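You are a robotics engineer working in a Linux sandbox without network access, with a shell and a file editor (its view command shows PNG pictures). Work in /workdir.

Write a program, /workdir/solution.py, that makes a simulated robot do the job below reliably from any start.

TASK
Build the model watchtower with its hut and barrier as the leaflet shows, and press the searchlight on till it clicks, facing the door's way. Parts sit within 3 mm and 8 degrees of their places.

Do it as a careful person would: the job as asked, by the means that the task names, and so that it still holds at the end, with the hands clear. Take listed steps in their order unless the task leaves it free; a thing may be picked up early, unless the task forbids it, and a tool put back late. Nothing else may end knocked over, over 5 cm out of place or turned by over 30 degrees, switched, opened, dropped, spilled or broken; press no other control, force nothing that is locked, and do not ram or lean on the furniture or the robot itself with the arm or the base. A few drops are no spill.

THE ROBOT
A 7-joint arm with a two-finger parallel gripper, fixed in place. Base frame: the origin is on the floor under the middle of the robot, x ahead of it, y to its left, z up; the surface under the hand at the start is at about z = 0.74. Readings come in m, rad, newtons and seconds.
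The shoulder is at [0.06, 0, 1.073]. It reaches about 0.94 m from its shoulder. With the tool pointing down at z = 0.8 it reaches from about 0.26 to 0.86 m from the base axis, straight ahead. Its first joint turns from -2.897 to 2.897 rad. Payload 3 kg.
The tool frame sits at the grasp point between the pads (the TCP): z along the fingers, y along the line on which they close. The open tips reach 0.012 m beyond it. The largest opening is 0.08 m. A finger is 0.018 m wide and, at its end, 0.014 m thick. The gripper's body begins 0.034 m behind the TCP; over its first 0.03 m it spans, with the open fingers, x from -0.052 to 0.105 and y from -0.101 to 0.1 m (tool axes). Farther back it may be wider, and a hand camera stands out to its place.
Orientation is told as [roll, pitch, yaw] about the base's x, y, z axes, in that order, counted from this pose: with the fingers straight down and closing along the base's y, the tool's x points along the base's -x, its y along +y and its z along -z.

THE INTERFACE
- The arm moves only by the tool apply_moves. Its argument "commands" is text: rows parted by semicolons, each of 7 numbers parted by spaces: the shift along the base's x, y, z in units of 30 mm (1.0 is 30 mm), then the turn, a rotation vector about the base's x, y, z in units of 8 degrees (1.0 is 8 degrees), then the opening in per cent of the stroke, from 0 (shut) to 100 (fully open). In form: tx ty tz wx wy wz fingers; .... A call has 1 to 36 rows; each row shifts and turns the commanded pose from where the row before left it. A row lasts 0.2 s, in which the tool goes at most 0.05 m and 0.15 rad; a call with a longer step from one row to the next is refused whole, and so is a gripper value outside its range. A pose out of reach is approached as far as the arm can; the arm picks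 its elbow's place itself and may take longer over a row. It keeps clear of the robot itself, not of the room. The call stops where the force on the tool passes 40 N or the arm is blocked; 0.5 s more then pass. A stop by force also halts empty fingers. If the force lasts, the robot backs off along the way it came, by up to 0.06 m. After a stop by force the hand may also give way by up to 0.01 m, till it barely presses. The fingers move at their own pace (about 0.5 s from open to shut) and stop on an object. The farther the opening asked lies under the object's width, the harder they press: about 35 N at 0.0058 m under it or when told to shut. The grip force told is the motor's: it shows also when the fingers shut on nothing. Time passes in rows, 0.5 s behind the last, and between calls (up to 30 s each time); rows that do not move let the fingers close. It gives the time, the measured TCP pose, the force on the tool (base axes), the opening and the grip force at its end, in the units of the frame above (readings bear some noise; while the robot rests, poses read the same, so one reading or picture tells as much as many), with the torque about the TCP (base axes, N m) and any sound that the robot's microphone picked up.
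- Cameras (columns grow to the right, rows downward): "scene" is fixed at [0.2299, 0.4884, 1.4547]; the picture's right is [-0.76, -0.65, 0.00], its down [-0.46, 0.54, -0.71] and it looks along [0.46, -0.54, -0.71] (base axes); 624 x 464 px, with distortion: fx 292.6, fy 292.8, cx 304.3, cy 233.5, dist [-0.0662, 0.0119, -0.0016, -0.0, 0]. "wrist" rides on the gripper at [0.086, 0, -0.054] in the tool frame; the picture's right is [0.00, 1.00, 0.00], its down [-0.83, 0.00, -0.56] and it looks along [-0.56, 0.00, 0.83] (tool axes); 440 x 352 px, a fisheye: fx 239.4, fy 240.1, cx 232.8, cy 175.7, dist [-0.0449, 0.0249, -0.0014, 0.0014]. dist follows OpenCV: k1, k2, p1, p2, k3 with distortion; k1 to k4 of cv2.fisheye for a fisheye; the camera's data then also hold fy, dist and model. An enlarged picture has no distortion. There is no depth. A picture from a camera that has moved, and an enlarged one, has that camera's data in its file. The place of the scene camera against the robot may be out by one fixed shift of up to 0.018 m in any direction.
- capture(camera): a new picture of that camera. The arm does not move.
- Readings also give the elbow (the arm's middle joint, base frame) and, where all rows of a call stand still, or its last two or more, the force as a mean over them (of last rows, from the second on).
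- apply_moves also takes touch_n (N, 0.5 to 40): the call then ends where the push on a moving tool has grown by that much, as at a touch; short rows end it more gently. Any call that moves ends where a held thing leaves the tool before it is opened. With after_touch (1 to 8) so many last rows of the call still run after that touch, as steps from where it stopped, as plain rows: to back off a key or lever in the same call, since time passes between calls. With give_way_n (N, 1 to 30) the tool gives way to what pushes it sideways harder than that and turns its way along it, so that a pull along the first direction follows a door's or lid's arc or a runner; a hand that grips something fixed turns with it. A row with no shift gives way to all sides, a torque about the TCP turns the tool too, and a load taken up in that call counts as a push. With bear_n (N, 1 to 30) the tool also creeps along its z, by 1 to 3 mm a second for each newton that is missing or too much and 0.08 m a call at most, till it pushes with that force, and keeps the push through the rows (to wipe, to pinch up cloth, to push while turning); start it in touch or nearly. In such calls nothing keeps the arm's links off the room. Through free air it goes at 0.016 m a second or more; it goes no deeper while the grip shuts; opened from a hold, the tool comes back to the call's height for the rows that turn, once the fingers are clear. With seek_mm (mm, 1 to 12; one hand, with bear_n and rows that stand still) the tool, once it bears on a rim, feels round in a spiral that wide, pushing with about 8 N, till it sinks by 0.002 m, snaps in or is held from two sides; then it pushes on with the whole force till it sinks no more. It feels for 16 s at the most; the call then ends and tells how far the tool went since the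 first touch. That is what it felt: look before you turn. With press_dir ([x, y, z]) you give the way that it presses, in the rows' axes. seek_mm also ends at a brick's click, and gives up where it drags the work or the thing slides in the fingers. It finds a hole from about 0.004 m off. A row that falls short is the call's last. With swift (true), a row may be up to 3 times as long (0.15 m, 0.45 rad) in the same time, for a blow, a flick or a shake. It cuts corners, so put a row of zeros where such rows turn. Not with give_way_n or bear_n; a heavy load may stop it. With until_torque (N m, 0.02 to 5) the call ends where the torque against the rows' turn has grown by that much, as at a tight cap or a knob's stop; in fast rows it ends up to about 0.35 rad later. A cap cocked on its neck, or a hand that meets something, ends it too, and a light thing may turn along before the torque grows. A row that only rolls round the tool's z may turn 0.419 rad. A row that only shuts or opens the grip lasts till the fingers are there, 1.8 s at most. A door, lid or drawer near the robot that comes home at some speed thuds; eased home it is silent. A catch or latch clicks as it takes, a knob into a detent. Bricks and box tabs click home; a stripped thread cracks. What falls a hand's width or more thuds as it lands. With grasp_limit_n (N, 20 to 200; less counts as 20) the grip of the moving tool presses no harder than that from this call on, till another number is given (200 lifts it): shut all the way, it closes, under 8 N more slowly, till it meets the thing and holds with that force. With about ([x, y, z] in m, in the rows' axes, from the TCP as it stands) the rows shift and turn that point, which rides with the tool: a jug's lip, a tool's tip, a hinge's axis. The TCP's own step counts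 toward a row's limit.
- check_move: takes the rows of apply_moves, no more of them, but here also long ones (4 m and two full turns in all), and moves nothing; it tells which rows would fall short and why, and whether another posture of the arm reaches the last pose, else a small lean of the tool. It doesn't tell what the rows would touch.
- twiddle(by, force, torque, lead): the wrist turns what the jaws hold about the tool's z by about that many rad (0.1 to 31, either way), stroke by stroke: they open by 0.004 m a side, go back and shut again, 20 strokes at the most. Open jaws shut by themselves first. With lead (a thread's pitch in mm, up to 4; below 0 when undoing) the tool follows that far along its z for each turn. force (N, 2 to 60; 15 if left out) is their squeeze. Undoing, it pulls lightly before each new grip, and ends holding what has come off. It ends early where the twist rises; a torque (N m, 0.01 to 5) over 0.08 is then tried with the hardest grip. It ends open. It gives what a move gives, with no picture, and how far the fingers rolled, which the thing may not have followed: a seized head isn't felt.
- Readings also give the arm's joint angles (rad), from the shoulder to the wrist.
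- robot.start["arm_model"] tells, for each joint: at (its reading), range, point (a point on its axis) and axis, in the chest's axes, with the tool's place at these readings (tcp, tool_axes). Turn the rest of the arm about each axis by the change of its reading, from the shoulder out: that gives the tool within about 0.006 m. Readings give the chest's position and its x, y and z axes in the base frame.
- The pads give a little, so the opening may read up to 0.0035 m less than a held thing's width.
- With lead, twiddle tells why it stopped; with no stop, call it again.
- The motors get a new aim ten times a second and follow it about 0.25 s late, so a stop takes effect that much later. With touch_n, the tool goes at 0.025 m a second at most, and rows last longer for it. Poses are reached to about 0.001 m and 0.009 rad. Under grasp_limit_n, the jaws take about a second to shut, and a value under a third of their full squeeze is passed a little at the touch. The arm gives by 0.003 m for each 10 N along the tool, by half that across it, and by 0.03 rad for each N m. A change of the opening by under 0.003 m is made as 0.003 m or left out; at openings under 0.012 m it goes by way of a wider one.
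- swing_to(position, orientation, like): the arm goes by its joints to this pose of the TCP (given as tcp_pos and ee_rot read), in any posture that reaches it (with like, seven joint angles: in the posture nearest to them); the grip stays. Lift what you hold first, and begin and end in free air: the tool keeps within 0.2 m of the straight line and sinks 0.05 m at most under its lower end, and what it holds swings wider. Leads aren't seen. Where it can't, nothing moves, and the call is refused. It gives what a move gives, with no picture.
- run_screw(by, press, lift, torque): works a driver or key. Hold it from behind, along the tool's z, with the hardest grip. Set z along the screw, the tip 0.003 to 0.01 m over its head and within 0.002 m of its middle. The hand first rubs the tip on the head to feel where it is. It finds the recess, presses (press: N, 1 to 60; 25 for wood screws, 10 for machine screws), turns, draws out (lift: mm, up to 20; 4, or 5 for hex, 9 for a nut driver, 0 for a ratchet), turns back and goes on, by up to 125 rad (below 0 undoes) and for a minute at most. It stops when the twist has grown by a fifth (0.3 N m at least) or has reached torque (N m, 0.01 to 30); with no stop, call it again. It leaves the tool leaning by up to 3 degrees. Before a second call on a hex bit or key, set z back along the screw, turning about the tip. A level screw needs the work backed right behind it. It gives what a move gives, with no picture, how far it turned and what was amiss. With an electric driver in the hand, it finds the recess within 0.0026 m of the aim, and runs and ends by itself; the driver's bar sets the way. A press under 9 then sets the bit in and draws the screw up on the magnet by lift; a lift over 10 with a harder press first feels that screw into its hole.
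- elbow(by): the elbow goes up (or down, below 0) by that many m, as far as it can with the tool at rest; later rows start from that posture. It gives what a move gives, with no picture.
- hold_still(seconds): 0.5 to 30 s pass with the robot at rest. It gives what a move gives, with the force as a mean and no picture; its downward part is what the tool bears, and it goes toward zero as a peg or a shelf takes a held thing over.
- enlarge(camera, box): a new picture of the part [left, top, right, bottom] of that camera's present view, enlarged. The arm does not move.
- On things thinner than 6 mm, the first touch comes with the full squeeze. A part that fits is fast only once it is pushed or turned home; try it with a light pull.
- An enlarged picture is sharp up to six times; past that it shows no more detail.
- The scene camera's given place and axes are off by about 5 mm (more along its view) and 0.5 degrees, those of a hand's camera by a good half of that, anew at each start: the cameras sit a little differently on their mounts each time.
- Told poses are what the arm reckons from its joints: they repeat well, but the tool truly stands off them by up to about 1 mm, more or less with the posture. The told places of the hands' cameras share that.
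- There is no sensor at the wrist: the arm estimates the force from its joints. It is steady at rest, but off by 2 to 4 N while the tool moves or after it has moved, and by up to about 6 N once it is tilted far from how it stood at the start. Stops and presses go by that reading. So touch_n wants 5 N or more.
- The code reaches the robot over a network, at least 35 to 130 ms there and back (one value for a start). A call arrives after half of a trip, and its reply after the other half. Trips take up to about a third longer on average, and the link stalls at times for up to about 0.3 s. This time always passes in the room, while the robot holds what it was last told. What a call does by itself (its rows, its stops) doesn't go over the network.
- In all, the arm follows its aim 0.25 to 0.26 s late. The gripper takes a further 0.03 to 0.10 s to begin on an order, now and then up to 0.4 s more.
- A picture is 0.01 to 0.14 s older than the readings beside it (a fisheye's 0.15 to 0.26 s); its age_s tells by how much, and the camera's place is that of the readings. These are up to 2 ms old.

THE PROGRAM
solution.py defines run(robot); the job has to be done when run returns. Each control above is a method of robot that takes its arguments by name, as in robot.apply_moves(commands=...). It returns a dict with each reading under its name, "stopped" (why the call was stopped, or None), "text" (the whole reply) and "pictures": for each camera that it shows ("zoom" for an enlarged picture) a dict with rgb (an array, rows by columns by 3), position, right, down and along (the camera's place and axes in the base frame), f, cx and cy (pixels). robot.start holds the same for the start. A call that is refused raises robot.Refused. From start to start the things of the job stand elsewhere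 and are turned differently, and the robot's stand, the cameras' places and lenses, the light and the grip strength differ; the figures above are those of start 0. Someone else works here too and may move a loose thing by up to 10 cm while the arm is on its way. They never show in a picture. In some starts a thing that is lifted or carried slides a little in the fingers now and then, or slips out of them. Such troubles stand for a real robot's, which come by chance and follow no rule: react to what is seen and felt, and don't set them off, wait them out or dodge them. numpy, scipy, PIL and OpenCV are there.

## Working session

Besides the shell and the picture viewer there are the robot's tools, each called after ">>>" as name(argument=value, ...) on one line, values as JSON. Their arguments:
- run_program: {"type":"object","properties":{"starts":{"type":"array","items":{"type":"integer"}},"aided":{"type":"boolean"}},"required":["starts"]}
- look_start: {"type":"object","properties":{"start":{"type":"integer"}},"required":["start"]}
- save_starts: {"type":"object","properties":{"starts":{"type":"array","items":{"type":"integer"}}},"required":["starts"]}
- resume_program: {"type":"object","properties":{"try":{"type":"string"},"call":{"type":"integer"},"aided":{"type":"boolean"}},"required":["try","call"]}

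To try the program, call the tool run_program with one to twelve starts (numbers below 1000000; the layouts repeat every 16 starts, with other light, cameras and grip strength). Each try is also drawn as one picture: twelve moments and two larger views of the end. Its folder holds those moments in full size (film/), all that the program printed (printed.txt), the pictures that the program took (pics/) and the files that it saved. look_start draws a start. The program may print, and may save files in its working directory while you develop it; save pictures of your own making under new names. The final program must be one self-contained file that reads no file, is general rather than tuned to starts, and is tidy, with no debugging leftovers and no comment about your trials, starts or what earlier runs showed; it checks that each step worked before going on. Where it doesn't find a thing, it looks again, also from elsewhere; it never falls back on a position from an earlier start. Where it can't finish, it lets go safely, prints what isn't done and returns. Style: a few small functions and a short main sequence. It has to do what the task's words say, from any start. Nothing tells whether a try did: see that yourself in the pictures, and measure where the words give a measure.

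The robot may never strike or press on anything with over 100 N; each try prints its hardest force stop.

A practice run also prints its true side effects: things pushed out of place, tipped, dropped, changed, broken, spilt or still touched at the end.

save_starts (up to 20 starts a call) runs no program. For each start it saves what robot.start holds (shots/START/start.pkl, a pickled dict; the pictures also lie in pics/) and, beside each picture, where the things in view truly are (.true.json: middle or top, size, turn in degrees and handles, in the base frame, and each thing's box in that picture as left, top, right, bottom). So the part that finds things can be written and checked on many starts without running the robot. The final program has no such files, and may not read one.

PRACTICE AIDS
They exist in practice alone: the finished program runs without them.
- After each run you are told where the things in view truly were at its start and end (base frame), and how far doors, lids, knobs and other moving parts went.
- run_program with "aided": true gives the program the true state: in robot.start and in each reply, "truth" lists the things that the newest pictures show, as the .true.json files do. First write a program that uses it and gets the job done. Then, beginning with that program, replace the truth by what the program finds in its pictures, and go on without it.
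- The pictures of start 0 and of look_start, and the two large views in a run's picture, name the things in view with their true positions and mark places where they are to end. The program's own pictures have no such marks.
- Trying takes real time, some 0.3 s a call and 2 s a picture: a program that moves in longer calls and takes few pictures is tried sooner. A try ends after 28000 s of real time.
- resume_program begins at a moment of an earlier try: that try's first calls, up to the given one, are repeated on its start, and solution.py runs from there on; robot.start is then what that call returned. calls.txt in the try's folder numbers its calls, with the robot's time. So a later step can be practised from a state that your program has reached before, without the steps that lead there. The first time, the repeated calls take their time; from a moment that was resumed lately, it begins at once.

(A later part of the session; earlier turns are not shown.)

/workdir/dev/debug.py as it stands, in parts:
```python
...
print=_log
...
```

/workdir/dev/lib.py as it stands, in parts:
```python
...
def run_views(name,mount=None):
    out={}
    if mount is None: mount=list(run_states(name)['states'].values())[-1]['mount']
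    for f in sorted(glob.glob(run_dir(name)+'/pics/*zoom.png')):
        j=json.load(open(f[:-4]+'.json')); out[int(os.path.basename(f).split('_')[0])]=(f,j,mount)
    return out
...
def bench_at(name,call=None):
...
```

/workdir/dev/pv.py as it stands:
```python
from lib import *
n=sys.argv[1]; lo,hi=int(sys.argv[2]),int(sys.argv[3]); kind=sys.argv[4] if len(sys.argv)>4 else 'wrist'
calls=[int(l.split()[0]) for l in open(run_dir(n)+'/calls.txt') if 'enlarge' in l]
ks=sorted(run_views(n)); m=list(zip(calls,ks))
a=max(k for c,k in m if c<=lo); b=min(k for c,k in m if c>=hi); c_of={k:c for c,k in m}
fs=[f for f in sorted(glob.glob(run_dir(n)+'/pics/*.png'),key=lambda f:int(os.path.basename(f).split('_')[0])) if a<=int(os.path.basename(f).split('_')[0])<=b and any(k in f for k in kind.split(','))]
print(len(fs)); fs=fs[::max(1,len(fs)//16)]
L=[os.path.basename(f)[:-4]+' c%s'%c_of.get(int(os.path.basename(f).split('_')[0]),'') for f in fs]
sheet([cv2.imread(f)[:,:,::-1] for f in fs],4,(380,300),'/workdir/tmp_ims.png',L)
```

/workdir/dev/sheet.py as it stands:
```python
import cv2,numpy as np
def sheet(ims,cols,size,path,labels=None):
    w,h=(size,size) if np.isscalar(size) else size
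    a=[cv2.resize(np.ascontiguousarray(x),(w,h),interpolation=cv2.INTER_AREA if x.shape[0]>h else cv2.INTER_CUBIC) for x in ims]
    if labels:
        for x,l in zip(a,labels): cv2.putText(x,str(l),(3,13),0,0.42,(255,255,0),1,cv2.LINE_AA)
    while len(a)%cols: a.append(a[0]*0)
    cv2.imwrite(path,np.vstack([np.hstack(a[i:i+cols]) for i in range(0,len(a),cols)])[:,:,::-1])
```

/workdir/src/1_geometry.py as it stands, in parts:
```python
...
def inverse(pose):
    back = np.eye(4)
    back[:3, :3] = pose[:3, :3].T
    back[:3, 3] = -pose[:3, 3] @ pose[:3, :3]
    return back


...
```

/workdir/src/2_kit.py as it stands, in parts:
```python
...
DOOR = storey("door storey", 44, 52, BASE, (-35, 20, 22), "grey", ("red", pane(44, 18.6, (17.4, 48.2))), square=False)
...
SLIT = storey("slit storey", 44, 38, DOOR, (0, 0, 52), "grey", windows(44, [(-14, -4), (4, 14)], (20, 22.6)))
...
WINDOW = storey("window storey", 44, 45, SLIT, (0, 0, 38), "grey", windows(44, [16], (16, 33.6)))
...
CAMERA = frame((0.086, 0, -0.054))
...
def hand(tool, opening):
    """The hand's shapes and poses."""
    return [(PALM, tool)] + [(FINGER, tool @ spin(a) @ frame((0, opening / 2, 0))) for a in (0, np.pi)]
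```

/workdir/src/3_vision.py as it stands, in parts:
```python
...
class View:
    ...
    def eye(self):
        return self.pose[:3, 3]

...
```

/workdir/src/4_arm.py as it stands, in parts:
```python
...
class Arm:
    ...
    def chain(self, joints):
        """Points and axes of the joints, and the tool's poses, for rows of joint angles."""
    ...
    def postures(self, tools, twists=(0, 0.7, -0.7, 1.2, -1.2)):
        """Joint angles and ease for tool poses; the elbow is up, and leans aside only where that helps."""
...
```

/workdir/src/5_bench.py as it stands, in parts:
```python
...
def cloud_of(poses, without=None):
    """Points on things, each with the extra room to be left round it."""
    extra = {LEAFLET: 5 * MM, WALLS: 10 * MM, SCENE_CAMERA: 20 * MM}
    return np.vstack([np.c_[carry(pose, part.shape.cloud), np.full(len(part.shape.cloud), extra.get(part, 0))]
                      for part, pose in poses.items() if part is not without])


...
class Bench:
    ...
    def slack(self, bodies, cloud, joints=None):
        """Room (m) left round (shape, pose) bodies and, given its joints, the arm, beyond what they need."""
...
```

```bash
cd /workdir && cat src/4_arm.py && cat src/2_kit.py && cat dev/mk.sh && cat dev/debug.py 2>/dev/null | head -120; ls dev
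```

```text
# ---------------------------------------------------------------- the arm

DOWN = np.diag([-1.0, 1, -1, 1])
STROKE = 0.08
TWIST = 2  # the joint that leans the elbow aside
SHORT = "it fell short"


class Arm:
    """The robot's kinematics, its moves and its newest readings."""

    def __init__(self, robot):
        model, chest = robot.start["arm_model"], np.array(robot.start["chest position"])
        self.robot, self.state = robot, robot.start
        self.rest, self.limits = np.array(model["at"]), np.array(model["range"])
        self.points, self.axes = np.array(model["point"]) + chest, unit(np.array(model["axis"]))
        self.rest_tool = self.tool
        self.opening, self.clicked = STROKE, False

    @property
    def tool(self):
        return frame(self.state["tcp_pos"], Rotation.from_euler("xyz", self.state["ee_rot"]).as_rotvec()) @ DOWN

    @property
    def joints(self):
        return np.array(self.state["joint angles"])

    @property
    def width(self):
        return self.state["gripper_width"]

    @property
    def upthrust(self):
        return self.state["contact_force"][2]

    def chain(self, joints):
        """Points and axes of the joints, and the tool's poses, for rows of joint angles."""
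        pose, points, axes = np.tile(np.eye(4), (len(joints), 1, 1)), [], []
        for point, axis, angles in zip(self.points, self.axes, (joints - self.rest).T):
            points.append(pose[:, :3, :3] @ point + pose[:, :3, 3])
            axes.append(pose[:, :3, :3] @ axis)
            step = np.tile(np.eye(4), (len(joints), 1, 1))
            step[:, :3, :3] = Rotation.from_rotvec(np.outer(angles, axis)).as_matrix()
            step[:, :3, 3] = point - step[:, :3, :3] @ point
            pose = pose @ step
        return np.stack(points, 1), np.stack(axes, 1), pose @ self.rest_tool

    def solve(self, tools, seeds):
        """Joint angles near the seeds, with the upper arm twisted as in them, that reach the tool poses.

        Also tells how far (rad) they stay from stops and stretched-out postures; below 0 is out of reach.
        """
        tools = np.array(tools)
        joints = np.array(np.broadcast_to(seeds, (len(tools), 7)))
        for _ in range(25):
            points, axes, reached = self.chain(joints)
            turn = Rotation.from_matrix(tools[:, :3, :3] @ reached[:, :3, :3].transpose(0, 2, 1)).as_rotvec()
            error = np.c_[tools[:, :3, 3] - reached[:, :3, 3], 0.3 * turn]
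            levers = np.dstack([np.cross(axes, reached[:, None, :3, 3] - points), 0.3 * axes])
            levers[:, TWIST] = 0
            step = np.linalg.solve(levers @ levers.transpose(0, 2, 1) + 1e-4 * np.eye(7), levers @ error[..., None])
            joints += step[..., 0] / np.maximum(1, np.abs(step).max(1) / 0.5)
            if np.abs(step).max() < 1e-3:
                break
        return joints, np.where(np.abs(error).max(1) < MM, self.ease(joints), -1)

    def ease(self, joints):
        ease = np.minimum(joints - self.limits[:, 0], self.limits[:, 1] - joints).min(1)
        return np.minimum(ease, np.minimum(joints[:, 3] - 0.55, joints[:, 5] - 0.15))

    def postures(self, tools, twists=(0, 0.7, -0.7, 1.2, -1.2)):
        """Joint angles and ease for tool poses; the elbow is up, and leans aside only where that helps."""
        tools = np.array(tools)
        best, most = np.zeros((len(tools), 7)), np.full(len(tools), -np.inf)
        for twist in twists:
            hard = np.flatnonzero(most < 0.2)
            if len(hard):
                seeds = np.tile([0, 0.3 + abs(twist) / 2, twist, 1.9, 0, 1.1, 0], (len(hard), 1))
                wrists = tools[hard, :3, 3] - 0.21 * tools[hard, :3, 2] - self.points[0]
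                seeds[:, 0] = bearing(wrists.T) - bearing(self.chain(seeds)[0][0, 5] - self.points[0])
                seeds[:, 6] = bearing(self.chain(seeds)[2][:, :3, 1].T) - bearing(tools[hard, :3, 1].T)
                joints, ease = self.solve(tools[hard], seeds)
                joints = wrapped(joints - self.limits.mean(1)) + self.limits.mean(1)
                ease = np.where(ease == -1, -1, self.ease(joints))
                better = ease > most[hard] + 0.05
                best[hard[better]], most[hard[better]] = joints[better], ease[better]
        return best, most

    def link_balls(self, joints):
        """Middles of balls, 0.06 m in radius, that cover the forearm, its bulge and the wrist."""
        points, axes, tool = (a[0] for a in self.chain(joints[None]))
        spine = np.vstack([np.linspace(points[3], points[5], 9), np.linspace(points[5], carry(tool, (0, 0, -0.21)), 3)])
        return np.vstack([spine, spine[4:9] + 0.04 * axes[5], spine[5:9] + 0.08 * axes[5]])

    def follow(self, poses, stride=0.04, **options):
        """Moves through the poses and comes to rest; tells why it stopped short, if it did."""
        rows = []
        for start, end in zip([self.tool, *poses], poses):
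            shift, turn = difference(start, end)
            count = int(max(np.linalg.norm(shift) / stride, np.linalg.norm(turn) / 0.13)) + 1
            rows += [np.r_[shift / 0.03, turn / (8 * DEG)] / count] * count
        rows.append(np.zeros(6))
        for first in range(0, len(rows), 36):
            text = ";".join(" ".join(f"{v:.4f}" for v in (*row, 100 * self.opening / STROKE))
                            for row in rows[first:first + 36])
            self.state = self.robot.apply_moves(commands=text, **options)
            self.clicked |= any(sound in str(self.state.get("heard")) for sound in ("snap", "click"))
            if self.state["stopped"]:
                return self.state["stopped"]
        gap, turn = apart(poses[-1], self.tool) if poses else (0, 0)
        return SHORT if gap > 8 * MM or turn > 3 * DEG else None

    def swing(self, pose, joints):
        """Goes to a pose by the joints, ending in that posture; where that is refused, along the same way by rows."""
        turned = Rotation.from_matrix((pose @ DOWN)[:3, :3]).as_euler("xyz")
        try:
            self.state = self.robot.swing_to(position=pose[:3, 3].tolist(), orientation=turned.tolist(),
                                             like=joints.tolist())
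        except self.robot.Refused:
            return self.follow([*self.chain(np.linspace(self.joints, joints, 14)[1:-1])[2], pose])
        return self.state["stopped"]

    def set_fingers(self, opening):
        self.opening = float(np.clip(opening, 0, STROKE))
        self.follow([])

    def picture(self, point, radius):
        """An enlarged wrist picture of the ball about this point."""
        lens = self.robot.start["pictures"]["wrist"]
        local = carry(inverse(self.tool @ CAMERA), point)
        slant = np.arctan2(np.linalg.norm(local[:2]), local[2])
        size = np.array(lens["rgb"].shape[1::-1])
        half = np.clip(lens["f"] * np.arctan(radius / np.linalg.norm(local)), 36, 140)
        middle = np.clip(unit(local[:2]) * slant * lens["f"] + [lens["cx"], lens["cy"]], half, size - half)
        box = [int(v) for v in (*(middle - half), *(middle + half))]
        return self.robot.enlarge(camera="wrist", box=box)["pictures"]["zoom"]


# ---------------------------------------------------------------- the kit, the leaflet and the hand

def peg(width, depth, foot, height, x=0, y=0):
    top = foot + height
    corners = [block(width, depth, (foot - 0.15, top - 1.5)), block(width - 3, depth - 3, (top - 1.5, top))]
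    return np.vstack(corners) + np.array([x, y, 0]) * MM


def pane(width, x, z):
    """A door or window on the front (-y) of a body of this width."""
    return block(x, (-width / 2 - 0.05, -width / 2 + 0.3), z)


def windows(width, spans, z, quarters=range(4)):
    return ("black", *[corners for x in spans for corners in all_round(pane(width, x, z), quarters)])


def drum(profile):
    return carry(frame((0, 0, 28 * MM), (np.pi / 2, 0, 0)), lathe(profile))


class Part:
    """A part, its seat on the part under it, and the faces by which it can be gripped.

    A grip is (closing axis, its span along that axis, rectangles that the pads may press on), the
    rectangles given along the two other axes. Square parts look the same after a quarter turn.
    """

    def __init__(self, name, shape, under=None, seat=(0, 0, 0), grips=(), square=False, peg_height=8):
        self.name, self.shape, self.under, self.grips, self.square = name, shape, under, grips, square
        self.seat, self.peg_height = frame(np.array(seat) * MM), peg_height * MM

    def rests(self):
        """The ways in which the part can lie on a level top through the origin, the upright one first."""
        solids = [hull for _, hull in self.shape.solids]
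        centre = np.average([h.points.mean(0) for h in solids], axis=0, weights=[h.volume for h in solids])
        rests = [frame((*-self.shape.middle[:2], 0))]
        for face in np.unique(ConvexHull(self.shape.corners).equations.round(4), axis=0):
            rest = frame(turn=Rotation.align_vectors([[0, 0, -1]], [face[:3]])[0].as_rotvec())
            rest = frame((*-carry(rest, self.shape.middle)[:2], -face[3])) @ rest
            corners, (*above, height) = carry(rest, self.shape.corners), carry(rest, centre)
            rim = ConvexHull(corners[corners[:, 2] < 0.3 * MM, :2]).equations
            known = max(same[2, :3] @ rest[2, :3] for other in rests for same in self.alike(other))
            if (rim @ [*above, 1]).max() < -0.2 * height and known < np.cos(15 * DEG):
                rests.append(rest)
        return rests

    def alike(self, pose):
        return [pose @ spin(q * np.pi / 2) for q in range(4 if self.square else 1)]

    def off(self, pose, other):
        """Distance and angle between two poses, as far as they can be told apart."""
        return min((apart(pose, same) for same in self.alike(other)), key=lambda gap: gap[1])


def walls(width, height):
    return [(axis, (-width / 2, width / 2), [((-width / 2, width / 2), (0, height))]) for axis in (0, 1)]


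def storey(name, width, height, under, seat, colour, *trim, square=True):
    shape = Shape((colour, block(width, width, (0, height))), ("grey", peg(30, 30, height, 8)), *trim)
    return Part(name, shape, under, seat, walls(width, height), square)


BASE = Part("tower base", Shape(
    ("soil", block(170, 130, (0.3, 21.8))), ("grey", block(170, (-57.4, -27.8), (21.75, 21.85))),
    ("green", block(170, (-65, -57.4), (21.75, 21.85)), block(170, (-27.8, 65), (21.75, 21.85))),
    ("pale", peg(30, 30, 22, 8, -35, 20), peg(18, 18, 22, 7, 48, 28), peg(12, 8, 22, 5, -35, -10.85),
     peg(11, 11, 22, 6.8, 62.3, -42.4)), pitch=5 * MM))
HUT = Part("sentry hut", Shape(
    ("green", block(34, 34, (0, 42))), ("grey", peg(18, 18, 42, 7)), ("red", pane(34, 16.4, (0, 34))),
    windows(34, [14], (22, 33.7), (1, 2, 3))), BASE, (48, 28, 22), walls(34, 42), peg_height=7)
DOOR = storey("door storey", 44, 52, BASE, (-35, 20, 22), "grey", ("red", pane(44, 18.6, (17.4, 48.2))), square=False)
HUT_ROOF = Part("pointed roof", Shape(("red", np.vstack([block(42.6, 42.6, (0, 9.3)), [0, 0, 23.1 * MM]]))),
                HUT, (0, 0, 42), walls(42, 9), True, 7)
SLIT = storey("slit storey", 44, 38, DOOR, (0, 0, 52), "grey", windows(44, [(-14, -4), (4, 14)], (20, 22.6)))
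TREADS = [((-16, -8), (0, 6)), ((-8, 0), (0, 12)), ((0, 8), (0, 18))]
STAIR = Part("door stair", Shape(("grey", *[block(24, y, z) for y, z in TREADS]), pitch=3 * MM), BASE,
             (-35, -10.85, 22), peg_height=5,
             grips=[(0, (-12, 12), TREADS), *[(1, (y[0], 8), [((-12, 12), (z[1] - 6, z[1]))]) for y, z in TREADS]])
WINDOW = storey("window storey", 44, 45, SLIT, (0, 0, 38), "grey", windows(44, [16], (16, 33.6)))
BARRIER = Part("striped barrier", Shape(
    ("grey", block(22, 22, (0, 24)), *[block((x, x + 9), 4, (18, 22)) for x in (-65, -47, -29)]),
    ("red", *[block((x, x + 9), 4, (18, 22)) for x in (-56, -38, -20)]),
    ("black", block((-62, -57.3), 4.8, (0, 18))), pitch=3 * MM), BASE, (62.3, -42.4, 22), walls(22, 24), peg_height=7)
LEDGE = storey("tower ledge", 58, 14, WINDOW, (0, 0, 45), "brown")
CABIN = storey("lookout cabin", 54, 36, LEDGE, (0, 0, 14), "grey",
               windows(54, [(x - 4.9, x + 4.9) for x in (-18, -6, 6, 18)], (13.1, 30)))
ROOF = Part("railed roof", Shape(
    ("grey", block(58, 58, (0, 13.3)), *all_round(block(51.8, (24.7, 25.9), (22.3, 23.5))),
     *all_round(block((24.7, 25.9), (24.7, 25.9), (13.3, 22.3)))),
    ("yellow", lathe([(2.5, 13.3), (2.5, 19.5), (1.7, 21)]))), CABIN, (0, 0, 36), walls(58, 13), True)
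LAMP = Part("searchlight", Shape(
    ("black", lathe([(10, 0), (10, 8)]), lathe([(4, 8), (4, 20)])),
    ("grey", drum([(6, -11.2), (10, -7.2), (10, 10), (9, 11)])),
    ("yellow", drum([(8.9, 10.9), (8.9, 11.1), (3, 11.9)])), pitch=2.5 * MM), ROOF, (0, 0, 13.3),
    [(0, (-10, 10), [((-9, 7), (25, 31))]), (1, (-11.8, 11.2), [((-5, 5), (23, 33))])])
STEPS = [HUT, DOOR, HUT_ROOF, SLIT, STAIR, WINDOW, BARRIER, LEDGE, CABIN, ROOF, LAMP]

LEAFLET = Part("leaflet", Shape(("paper", carry(frame(turn=(62 * DEG, 0, 0)), block(420, (0, 297), (0, 2)))),
                                pitch=10 * MM, shade=12 * MM))
WALLS = Part("walls", Shape(("grey", block(1200, (190, 200), (0, 650)), block((-585, -575), (-900, 200), (0, 650))),
                            pitch=30 * MM))
SCENE_CAMERA = Part("scene camera", Shape(("black", block(100, 100, (-40, 100))), pitch=20 * MM))
ANYTHING = object()

CAMERA = frame((0.086, 0, -0.054))
CAMERA[:3, :3] = unit(np.array([[0, 1, 0], [-0.828, 0, -0.56], [-0.56, 0, 0.828]])).T
PALM = Shape(("grey", np.vstack([block(42, 196, (-42, -34)), block(50, 206, (-60, -42)), block(62, 206, (-112, -90))]),
              block((-52, -25), 36, (-87, -45)), block(64, 230, (-132, -88)), lathe([(62, -170), (62, -110)], 8),
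              np.vstack([block((25, 35), 14, (-103, -88)), block((85, 95), 14, (-80, -64))]),
              carry(CAMERA, block(30, 28, (-31, -3)))), pitch=20 * MM, shade=2 * MM)
FINGER = Shape(("grey", block(18, (0, 14), (-8, 12)), block(21, (12, 27), (-36, -24)),
                np.vstack([block(18, (6, 14), (-8, -7)), block(21, (12, 27), (-26, -24))])), shade=1.5 * MM)


def hand(tool, opening):
    """The hand's shapes and poses."""
    return [(PALM, tool)] + [(FINGER, tool @ spin(a) @ frame((0, opening / 2, 0))) for a in (0, np.pi)]
#!/bin/bash
cd /workdir
if [ "$1" = final ]; then
  cat src/*.py | python -c "
import sys,re
s=sys.stdin.read().replace('def note(*words):\n    pass\n\n\n','')
print(re.sub(r'(?m)^ *note\(.*\n','',s),end='')" > solution.py
else cat src/*.py dev/debug.py > solution.py; fi
python -c "import ast;ast.parse(open('solution.py').read())"
# appended after the sources for practice runs: logs to log.txt and saves overlays
import sys as _sys, time as _time, pickle as _pickle, traceback as _tb
np.set_printoptions(suppress=True,linewidth=200,precision=1)
_IMS=[];_LAB=[];_B=[];_T={};_N=[0];_LOG=open('log.txt','w');_SUM=[];_VIEWS=[]
_print=print
def _log(*w): _print(*w,file=_LOG,flush=True)
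print=_log
def _draw(v,sh,pose):
    im=v.rgb.astype(np.uint8).copy(); _,px,al,ln=v.edges_of(sh,pose)
    for p,a,l in zip(px,al,ln):
        if np.abs(p).max()<5000 and l<500: cv2.line(im,tuple(((p-a*l*.2)*16).astype(int)),tuple(((p+a*l*.2)*16).astype(int)),(0,255,255),1,cv2.LINE_AA,4)
    return cv2.imencode('.jpg',im)[1]
def _d(a,b):
    s,t=difference(a,b); return '%s %s'%(s/MM,t/DEG)
def _tr(p):
    t=_T.get(p.name); return '' if not t else 'T%s y%d t%d'%((np.array(t['centre'])*1000).astype(int),t['yaw'],t['tilt'])
def _state():
    b=_B[0]
    return dict(poses={p.name:q for p,q in b.poses.items()},mount=b.mount,built=[p.name for p in b.built],lost={p.name:q for p,q in b.lost.items()},held=b.held and b.held.name,grasp=b.grasp,span=b.span,joints=b.arm.joints)
_STATES={}
def note(tag,*w):
    b=_B[0]; pre='%d %.0fs %s'%(_N[0],b.arm.state['time'],tag)
    if tag in('take','held','support','after','seen'):
        p,a,s,V=w
        if not V: return _log(pre,p.name,'no view')
        c,t=edge_support(p.shape,s,V)
        _log(pre,p.name,_d(a,s),'m%.2f/%.2f'%(c/(t+.01),t),*((carry(s,p.shape.middle)/MM,_tr(p)) if tag!='held' else ())); _IMS.append(_draw(V[-1],p.shape,s)); _LAB.append('%d %s %s'%(_N[0],tag,p.name))
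    elif tag=='plan':
        p,c=w; _STATES[_N[0]]=_state()
        _log(pre,p.name,c and '%s grasp %s z%s x%s span%.0f open%.0f/%.0f goal%s up%.1f j3 %.1f/%.1f'%('FINAL' if c.final else 'DRAG' if c.dragged else 'STOP',c.grasp[:3,3]/MM,c.grasp[:3,2],c.grasp[:3,0],c.span/MM,c.taking/MM,c.leaving/MM,c.goal[:3,3]/MM,c.goal[2,2],c.postures[0][2],c.postures[1][2]),'cpu%.0f'%_time.process_time())
        if c and not c.final: _SUM.append(('drag:' if c.dragged else 'stop:')+p.name.split()[-1])
    elif tag=='grip': _log(pre,'%.1f'%(w[1]/MM),w[2]['gripper_force'],w[2]['contact_force'])
    elif tag=='aim': _log(pre,w[1][0]/MM,w[1][1]/DEG)
    elif tag=='down': _log(pre,'T' if 'asked' in str(w[1]) else str(w[1])[:40],w[2][0]/MM,w[2][1]/DEG,w[3]['contact_force'])
    elif tag=='survey':
        _log(pre,'mount',_d(np.eye(4),b.mount),'missing',[p.name for p in STEPS if p not in b.poses])
    else:
        _log(pre,*w)
        if tag=='TROUBLE':
            _SUM.append('#%d %s'%(_N[0],str(w[0])[:60])); _STATES[_N[0]]=_state()
            if sum(x[0]=='#' for x in _SUM)>=7: raise SystemError('dev limit')
_KNOWN={'stopped','text','time','tcp_pos','ee_rot','contact_force','torque','gripper_width','gripper_force','joint angles','elbow','chest position','chest axes','pictures','truth'}
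class _Robot:
    def __init__(s,r): s.r=r; s.start=r.start; s.Refused=r.Refused
    def __getattr__(s,n):
        f=getattr(s.r,n)
        def g(**k):
            _N[0]+=1
            if _N[0]>1200: raise SystemError('dev calls')
            try: out=f(**k)
            except s.Refused as e: _log('  #%d'%_N[0],n,'REFUSED',str(e)[:200],k,_B[0].arm.joints.tolist()); raise
            if n=='swing_to' and np.abs(np.array(k['like'])-out['joint angles']).max()>.2: _log('  ~%d'%_N[0],'like',np.array(k['like']),'got',np.array(out['joint angles']),'from',_B[0].arm.joints)
            if n=='apply_moves':
                a=_B[0].arm; q=np.array(out['joint angles']); e=a.solve(a.chain(q[None])[2],a.joints)[0][0]
                if np.abs(e-q).max()>.25: _log('  ~%d'%_N[0],'rows expected',e,'got',q,'from',a.joints)
            tr=out.get('truth') or []
            for t in (tr['things'] if isinstance(tr,dict) else tr): _T[t['name']]=t
            extra={k:v for k,v in out.items() if k not in _KNOWN and not any(x in k for x in ('times;','joints allow','mean force'))}
            extra={k:v for k,v in extra.items() if 'stop' not in k}; st=str(out.get('stopped'))
            if extra or st!='None' and 'as was asked' not in st: _log('  #%d'%_N[0],n,st[:90],extra or '')
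            return out
        return g
_run=run; _init=Bench.__init__
def _new(self,robot): _init(self,robot); _B[:]=[self]
Bench.__init__=_new
def run(robot):
    t=_time.process_time()
    try: _run(_Robot(robot))
    except Exception: _log(_tb.format_exc()); _SUM.append('EXC '+_tb.format_exc().strip().splitlines()[-1][:100])
    finally:
        _print('cpu %.0f'%(_time.process_time()-t),'built',len(_B[0].built)-1,_SUM)
        _STATES[_N[0]]=_state()
        _pickle.dump((_IMS,_LAB),open('ims.pkl','wb')); _pickle.dump(dict(states=_STATES,start=robot.start,truth=_T),open('states.pkl','wb'))
__pycache__
d1.py
debug.py
e1.py
e2.py
e3.py
e4.py
e5.py
ed.py
fake.py
fitdims.py
ims.py
lean.py
lib.py
mini.py
mk.sh
p1.py
p2.py
p3.py
pv.py
q1.py
q10.py
q11.py
q12.py
q13.py
q14.py
q15.py
q16.py
q2.py
q3.py
q4.py
q5.py
q6.py
q7.py
q8.py
q9.py
r1.py
r2.py
rectp.py
resume.py
resume.txt
s1.py
sh.py
sheet.py
unused.py
v1.py
v10.py
v11.py
v2.py
v3.py
v4.py
v5.py
v6.py
v7.py
v8.py
v9.py
x_door.py
x_one.py
x_probe.py
x_seek.py
x_when.py
```

```bash
cd /workdir && OMP_NUM_THREADS=1 python dev/pv.py 028_start136 299 335 scene; cp tmp_ims.png tmp_a.png; OMP_NUM_THREADS=1 python dev/pv.py 028_start136 299 335 wrist
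```

```text
0
0Traceback (most recent call last):
  File "/workdir/dev/pv.py", line 9, in <module>
    sheet([cv2.imread(f)[:,:,::-1] for f in fs],4,(380,300),'/workdir/tmp_ims.png',L)
    ~~~~~^^^^^^^^^^^^^^^^^^^^^^^^^^^^^^^^^^^^^^^^^^^^^^^^^^^^^^^^^^^^^^^^^^^^^^^^^^^^
  File "/workdir/dev/sheet.py", line 8, in sheet
    cv2.imwrite(path,np.vstack([np.hstack(a[i:i+cols]) for i in range(0,len(a),cols)])[:,:,::-1])
                     ~~~~~~~~~^^^^^^^^^^^^^^^^^^^^^^^^^^^^^^^^^^^^^^^^^^^^^^^^^^^^^^^^
    return _nx.concatenate(arrs, 0, dtype=dtype, casting=casting)
           ~~~~~~~~~~~~~~~^^^^^^^^^^^^^^^^^^^^^^^^^^^^^^^^^^^^^^^
ValueError: need at least one array to concatenate
Traceback (most recent call last):
  File "/workdir/dev/pv.py", line 9, in <module>
    sheet([cv2.imread(f)[:,:,::-1] for f in fs],4,(380,300),'/workdir/tmp_ims.png',L)
    ~~~~~^^^^^^^^^^^^^^^^^^^^^^^^^^^^^^^^^^^^^^^^^^^^^^^^^^^^^^^^^^^^^^^^^^^^^^^^^^^^
  File "/workdir/dev/sheet.py", line 8, in sheet
    cv2.imwrite(path,np.vstack([np.hstack(a[i:i+cols]) for i in range(0,len(a),cols)])[:,:,::-1])
                     ~~~~~~~~~^^^^^^^^^^^^^^^^^^^^^^^^^^^^^^^^^^^^^^^^^^^^^^^^^^^^^^^^
ValueError: need at least one array to concatenate
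```

View /workdir/tmp_a.png

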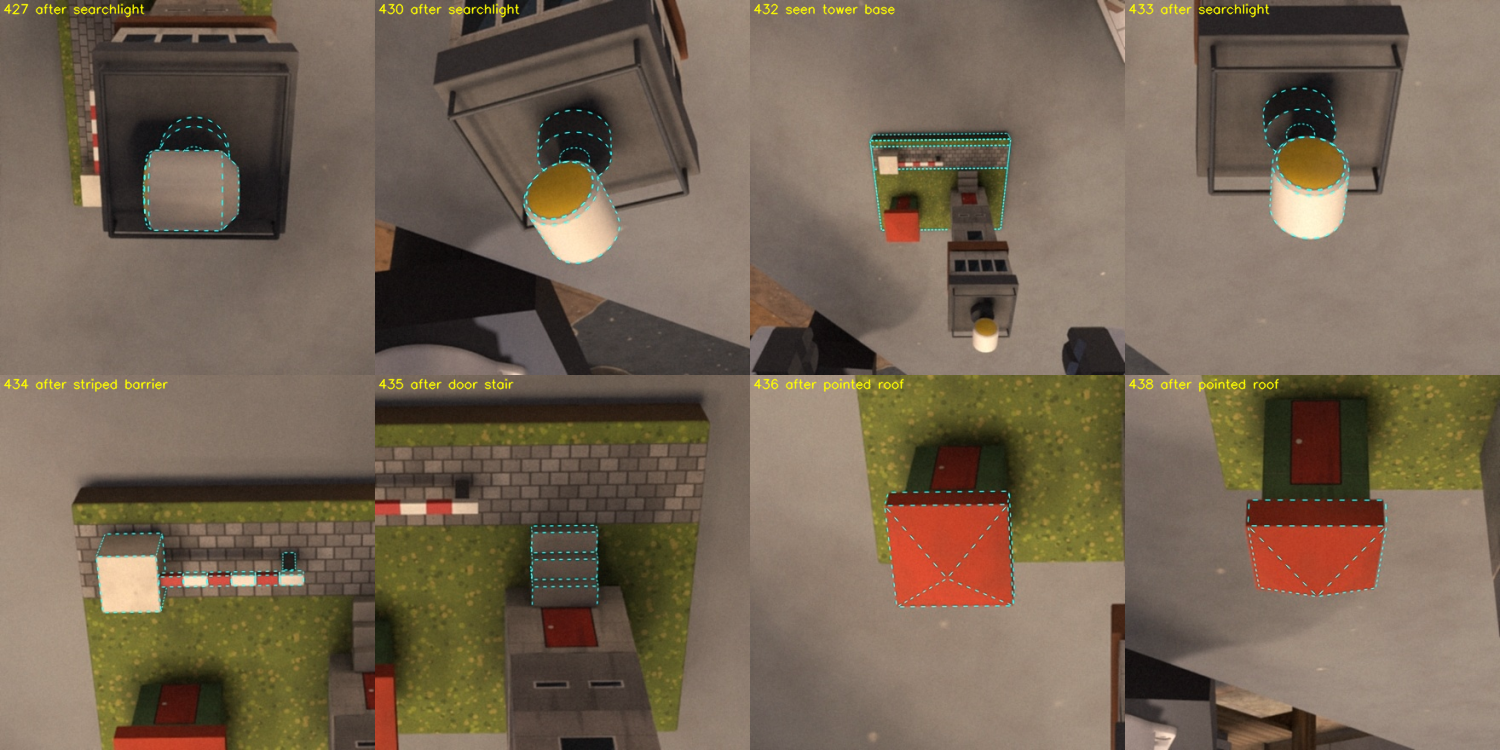

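```bash
cd /workdir && ls runs/028_start136/pics | wc -l; ls runs/028_start136/pics | tail -60 | tr '\n' ' '; OMP_NUM_THREADS=1 python dev/pv.py 028_start136 299 350 zoom
```

```text
226
355_zoom.json 355_zoom.png 357_zoom.json 357_zoom.png 363_zoom.json 363_zoom.png 371_zoom.json 371_zoom.png 378_zoom.json 378_zoom.png 388_zoom.json 388_zoom.png 390_zoom.json 390_zoom.png 394_zoom.json 394_zoom.png 398_zoom.json 398_zoom.png 406_zoom.json 406_zoom.png 415_zoom.json 415_zoom.png 417_zoom.json 417_zoom.png 421_zoom.json 421_zoom.png 426_zoom.json 426_zoom.png 433_zoom.json 433_zoom.png 443_zoom.json 443_zoom.png 446_zoom.json 446_zoom.png 450_zoom.json 450_zoom.png 455_zoom.json 455_zoom.png 462_zoom.json 462_zoom.png 474_zoom.json 474_zoom.png 476_zoom.json 476_zoom.png 480_zoom.json 480_zoom.png 485_zoom.json 485_zoom.png 493_zoom.json 493_zoom.png 502_zoom.json 502_zoom.png 504_zoom.json 504_zoom.png 508_zoom.json 508_zoom.png 512_zoom.json 512_zoom.png 520_zoom.json 520_zoom.png 11
```

View /workdir/tmp_ims.png

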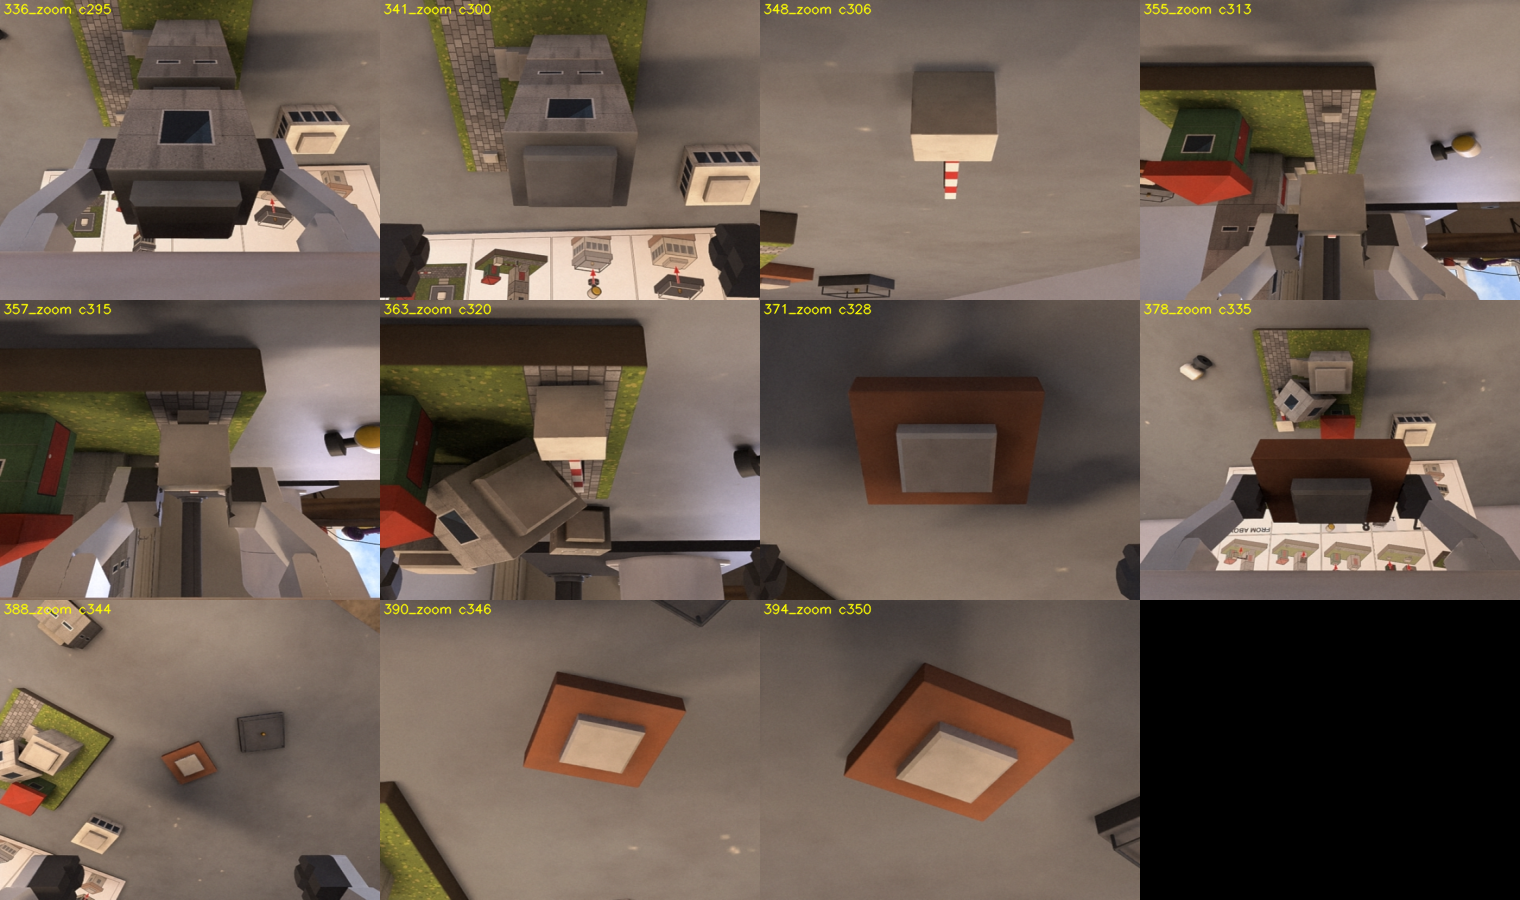

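```bash
cd /workdir && cat > tmp/a1.py <<'E'
import sys; sys.path.insert(0,'/workdir/dev')
from lib import *
b=bench_at('028_start136',300)
V=run_views('028_start136')
print(b.arm.joints)
for k in (348,355,357,363,371):
    f,j,m=V[k]; cam=np.eye(4); cam[:3,:3]=np.array([j['right'],j['down'],j['along']]).T; cam[:3,3]=j['position']
    t=cam@inverse(CAMERA); q,e=b.arm.postures([t],twists=[0])
    print(k,t[:3,3],t[:3,2],t[:3,0],q[0],e)
    cl=cloud_of({p:b.poses[p] for p in (DOOR,SLIT,WINDOW)})
    print('  hand',b.slack(hand(t,.08),cl),'arm',b.slack([],cl,q[0]))
    print(b.arm.chain(q)[0][0][[3,5,6]])
E
OMP_NUM_THREADS=1 python tmp/a1.py; sed -n 60,96p runs/028_start136/log.txt | cut -c1-200; cat dev/resume.py; cat dev/x_when.py
```

```text
[ 0.3   0.19  0.01  2.18 -0.01  0.77  0.4 ]
348 [ 0.53 -0.12  0.82] [-0.18  0.47 -0.86] [ 0.31 -0.81 -0.5 ] [-0.37  0.43  0.    2.17  0.47  0.97 -2.66] [0.82]
  hand 0.05 arm 0.05
[[ 0.25 -0.07  1.33]
 [ 0.5  -0.17  1.04]
 [ 0.55 -0.17  0.91]]
355 [0.72 0.1  0.85] [-0.5   0.04 -0.87] [ 0.86 -0.07 -0.5 ] [ 0.12  0.99  0.    1.06  0.1   1.61 -2.97] [0.51]
  hand 0.05 arm 0.05
[[0.37 0.04 1.18]
 [0.74 0.08 1.08]
 [0.77 0.09 0.94]]
357 [0.69 0.1  0.8 ] [-0.49  0.03 -0.87] [ 0.87 -0.07 -0.49] [ 0.13  0.93  0.    1.3   0.1   1.42 -2.98] [0.67]
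  hand 0.0366467390476177 arm 0.05
[[0.36 0.04 1.19]
 [0.71 0.08 1.02]
 [0.74 0.1  0.89]]
363 [0.72 0.1  0.84] [-0.49  0.04 -0.87] [ 0.87 -0.06 -0.49] [ 0.12  0.98  0.    1.1   0.1   1.57 -2.98] [0.55]
  hand 0.05 arm 0.05
[[0.37 0.04 1.18]
 [0.74 0.08 1.07]
 [0.76 0.09 0.93]]
371 [0.53 0.33 0.82] [ 0.  0. -1.] [-0.86  0.52 -0.  ] [0.61 0.48 0.   2.13 0.   0.52 1.15] [0.37]
  hand 0.05 arm 0.05
[[0.24 0.13 1.31]
 [0.46 0.28 1.02]
 [0.53 0.33 0.92]]
234 416s take door stair [-0.2  0.6 -0. ] [-0.   0.  -0.2] m0.90/0.22 [784.5 453.5 749. ] T[785 452 749] y96 t0
237 422s grip -0.3 26.9 [0.7, -1.9, 0.7]
243 430s held door stair [-0.4  0.4 -6.5] [ 3.3  1.7 -0. ] m0.81/0.17
245 433s held door stair [ 0.3 -0.1  0.5] [ 0.4  0.2 -0. ] m0.82/0.17
245 433s aim [-0.9  0.9 -1.1] [-0.3 -0.3  0.4]
246 436s down T [-0.3  0.6 -1.1] [ 0.  -0.2  0.1] [-0.4, -0.7, 1.7]
250 439s after door stair [-0.6  0.5 -2.7] [-0.3 -0.   0.1] m0.93/0.22 [394.7 201.7 748.6] T[395 201 749] y27 t0
250 439s plan door stair FINAL grasp [ 0.  -8.5 18. ] z[-0.   0.5 -0.9] x[-0.   0.9  0.5] span24 open40/40 goal[588.8 138.4 762. ] up1.0 j3 0.0/0.0 cpu87
256 449s take door stair [-0.7  1.7 -0.1] [0. 0. 0.] m0.85/0.17 [394.6 202.8 751.2] T[395 201 749] y27 t0
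259 455s grip -0.3 27.1 [1.8, -1.0, 0.3]
264 460s held door stair [ 0.9 -0.1 -2.2] [-1.3  0.2 -0.1] m0.82/0.12
264 460s support tower base [0.2 0.8 0.5] [ 0.1 -0.2  0.1] m0.85/1.50 [624.7 147.3 755.6] T[624 146 755] y-4 t0
266 464s support tower base [0. 0. 0.] [0. 0. 0.] m0.00/0.00 [624.7 147.3 755.5] T[624 146 755] y-4 t0
266 464s aim [ 0.3  0.2 -0.7] [ 0.3 -0.4  0.2]
267 466s down T [0.2 0.1 5.7] [-0.  -0.3 -0.1] [1.4, -1.7, 2.3]
269 467s support tower base [0. 0. 0.] [0. 0. 0.] m0.00/0.00 [624.7 147.3 755.5] T[624 146 755] y-4 t0
269 467s aim [-0.3 -1.9 -0. ] [0.  0.3 0.1]
270 469s down T [0.2 0.6 5.6] [ 0.4 -0.   0.4] [0.2, -1.6, 2.3]
272 470s support tower base [0. 0. 0.] [0. 0. 0.] m0.00/0.00 [624.7 147.3 755.5] T[624 146 755] y-4 t0
272 470s aim [0.6 3.5 0.1] [-0.4  0.  -0.4]
273 473s down T [ 0.5 -0.9  6.3] [-0.2  0.2 -0. ] [-2.5, -4.1, 2.8]
275 474s support tower base [0. 0. 0.] [0. 0. 0.] m0.00/0.00 [624.7 147.3 755.5] T[624 146 755] y-4 t0
275 474s aim [ 1.2 -1.   0.5] [ 0.3 -0.2  0. ]
276 476s down T [0.1 0.9 7. ] [ 0.1 -0.  -0.1] [-0.5, -1.9, 2.8]
278 477s support tower base [0. 0. 0.] [0. 0. 0.] m0.00/0.00 [624.7 147.3 755.5] T[624 146 755] y-4 t0
278 477s aim [-3.  -0.5 -1. ] [-0.1  0.   0.1]
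279 480s down T [ 0.7 -0.1  2.2] [ 0.1 -0.3 -0.1] [1.5, 0.1, 3.0]
283 484s after door stair [-0.1  0.8  0.7] [-0.3  0.   0. ] m0.87/0.12 [588.4 135.3 771.7] T[588 134 771] y-4 t0
283 484s plan window storey FINAL grasp [ 0.   0.  30.7] z[ 0.  0. -1.] x[-0.  1.  0.] span44 open60/60 goal[591.2 169.2 852. ] up1.0 j3 0.0/0.0 cpu89
286 488s take window storey [-0.1  0.7  0.2] [-0.   0.   0.4] m0.83/0.51 [709.9   5.8 766.8] T[710   4 766] y119 t0
289 493s grip 0.0 26.8 [2.0, -0.5, 1.5]
293 498s held window storey [0.9 1.6 0.7] [0.2 0.1 0.3] m0.85/0.46
293 498s support slit storey [0.2 0.5 0.3] [-0.1 -0.  -0.4] m0.71/0.55 [591.4 169.7 837.3] T[592 169 837] y-4 t0
295 501s held window storey [-0.1 -0.4 -0. ] [-0.1  0.1  0.1] m0.89/0.46
295 501s support slit storey [-0.4  0.   0. ] [-0.   0.   0.1] m0.85/0.21 [591.  169.8 837.3] T[592 169 837] y-4 t0
295 501s aim [-0.5 -0.4  0.3] [ 0.4 -0.  -0. ]
296 505s down T [0.1 0.2 0.2] [ 0.  -0.1  0.2] [-1.2, 0.3, 1.4]

def _resumed(robot):
    import glob
    name,call=open('/workdir/dev/resume.txt').read().split()[:2]
    d=_pickle.load(open(glob.glob('/workdir/runs/'+name+'*')[0]+'/states.pkl','rb')); s=d['states'][int(call)]
    r=_Robot(robot); now=r.start; r.start=d['start']; b=Bench(r); _N[0]=int(call)
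    A={p.name:p for p in STEPS+[BASE,LEAFLET,WALLS,SCENE_CAMERA]}|{'wall':WALLS}
    b.arm.state=now; b.arm.opening=min(STROKE,b.arm.width+0.001) if not s['held'] else s['span']-0.01
    b.poses={A[n]:p for n,p in s['poses'].items()}; b.mount=s['mount']; b.built=[A[n] for n in s['built']]; b.lost={A[n]:p for n,p in s['lost'].items()}
    b.surveys=1; b.held=s['held'] and A[s['held']]; b.grasp=s['grasp']; b.span=s['span']
    return b,d['start']
def run(robot):
    b,start=_resumed(robot)
    try: _go(b)
    except Exception: _log(_tb.format_exc()); _SUM.append('EXC '+_tb.format_exc()[-120:])
    finally:
        _print('built',len(b.built)-1,_SUM)
        _STATES[_N[0]]=_state()
        _pickle.dump((_IMS,_LAB),open('ims.pkl','wb')); _pickle.dump(dict(states=_STATES,start=start,truth=_T),open('states.pkl','wb'))
def _go(b): build(b)

def _go(b):
    _N[0]=278; r=b.arm.robot; raw=r.r
    def watch(name):
        f=getattr(r,name)
        def g(**k):
            out=f(**k); c=raw.capture(camera='scene'); tr=c.get('truth') or []
            for t in (tr['things'] if isinstance(tr,dict) else tr): _T[t['name']]=t
            _log('W',_N[0],name,np.round(out['joint angles'],2).tolist(),np.round(k.get('like',[]),2).tolist(),np.round(out['tcp_pos'],3).tolist(),_tr(SLIT)); return out
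        setattr(r,name,g)
    watch('swing_to'); watch('apply_moves')
    astray(b,STAIR); p=next_carry(b,WINDOW); sight(b,WINDOW,p); grip(b,WINDOW,p); b.move([raised(b.arm.tool,LIFT)],stride=.02)
    approach(b,raised(p.goal,.011)@b.grasp,p.postures[1])
```

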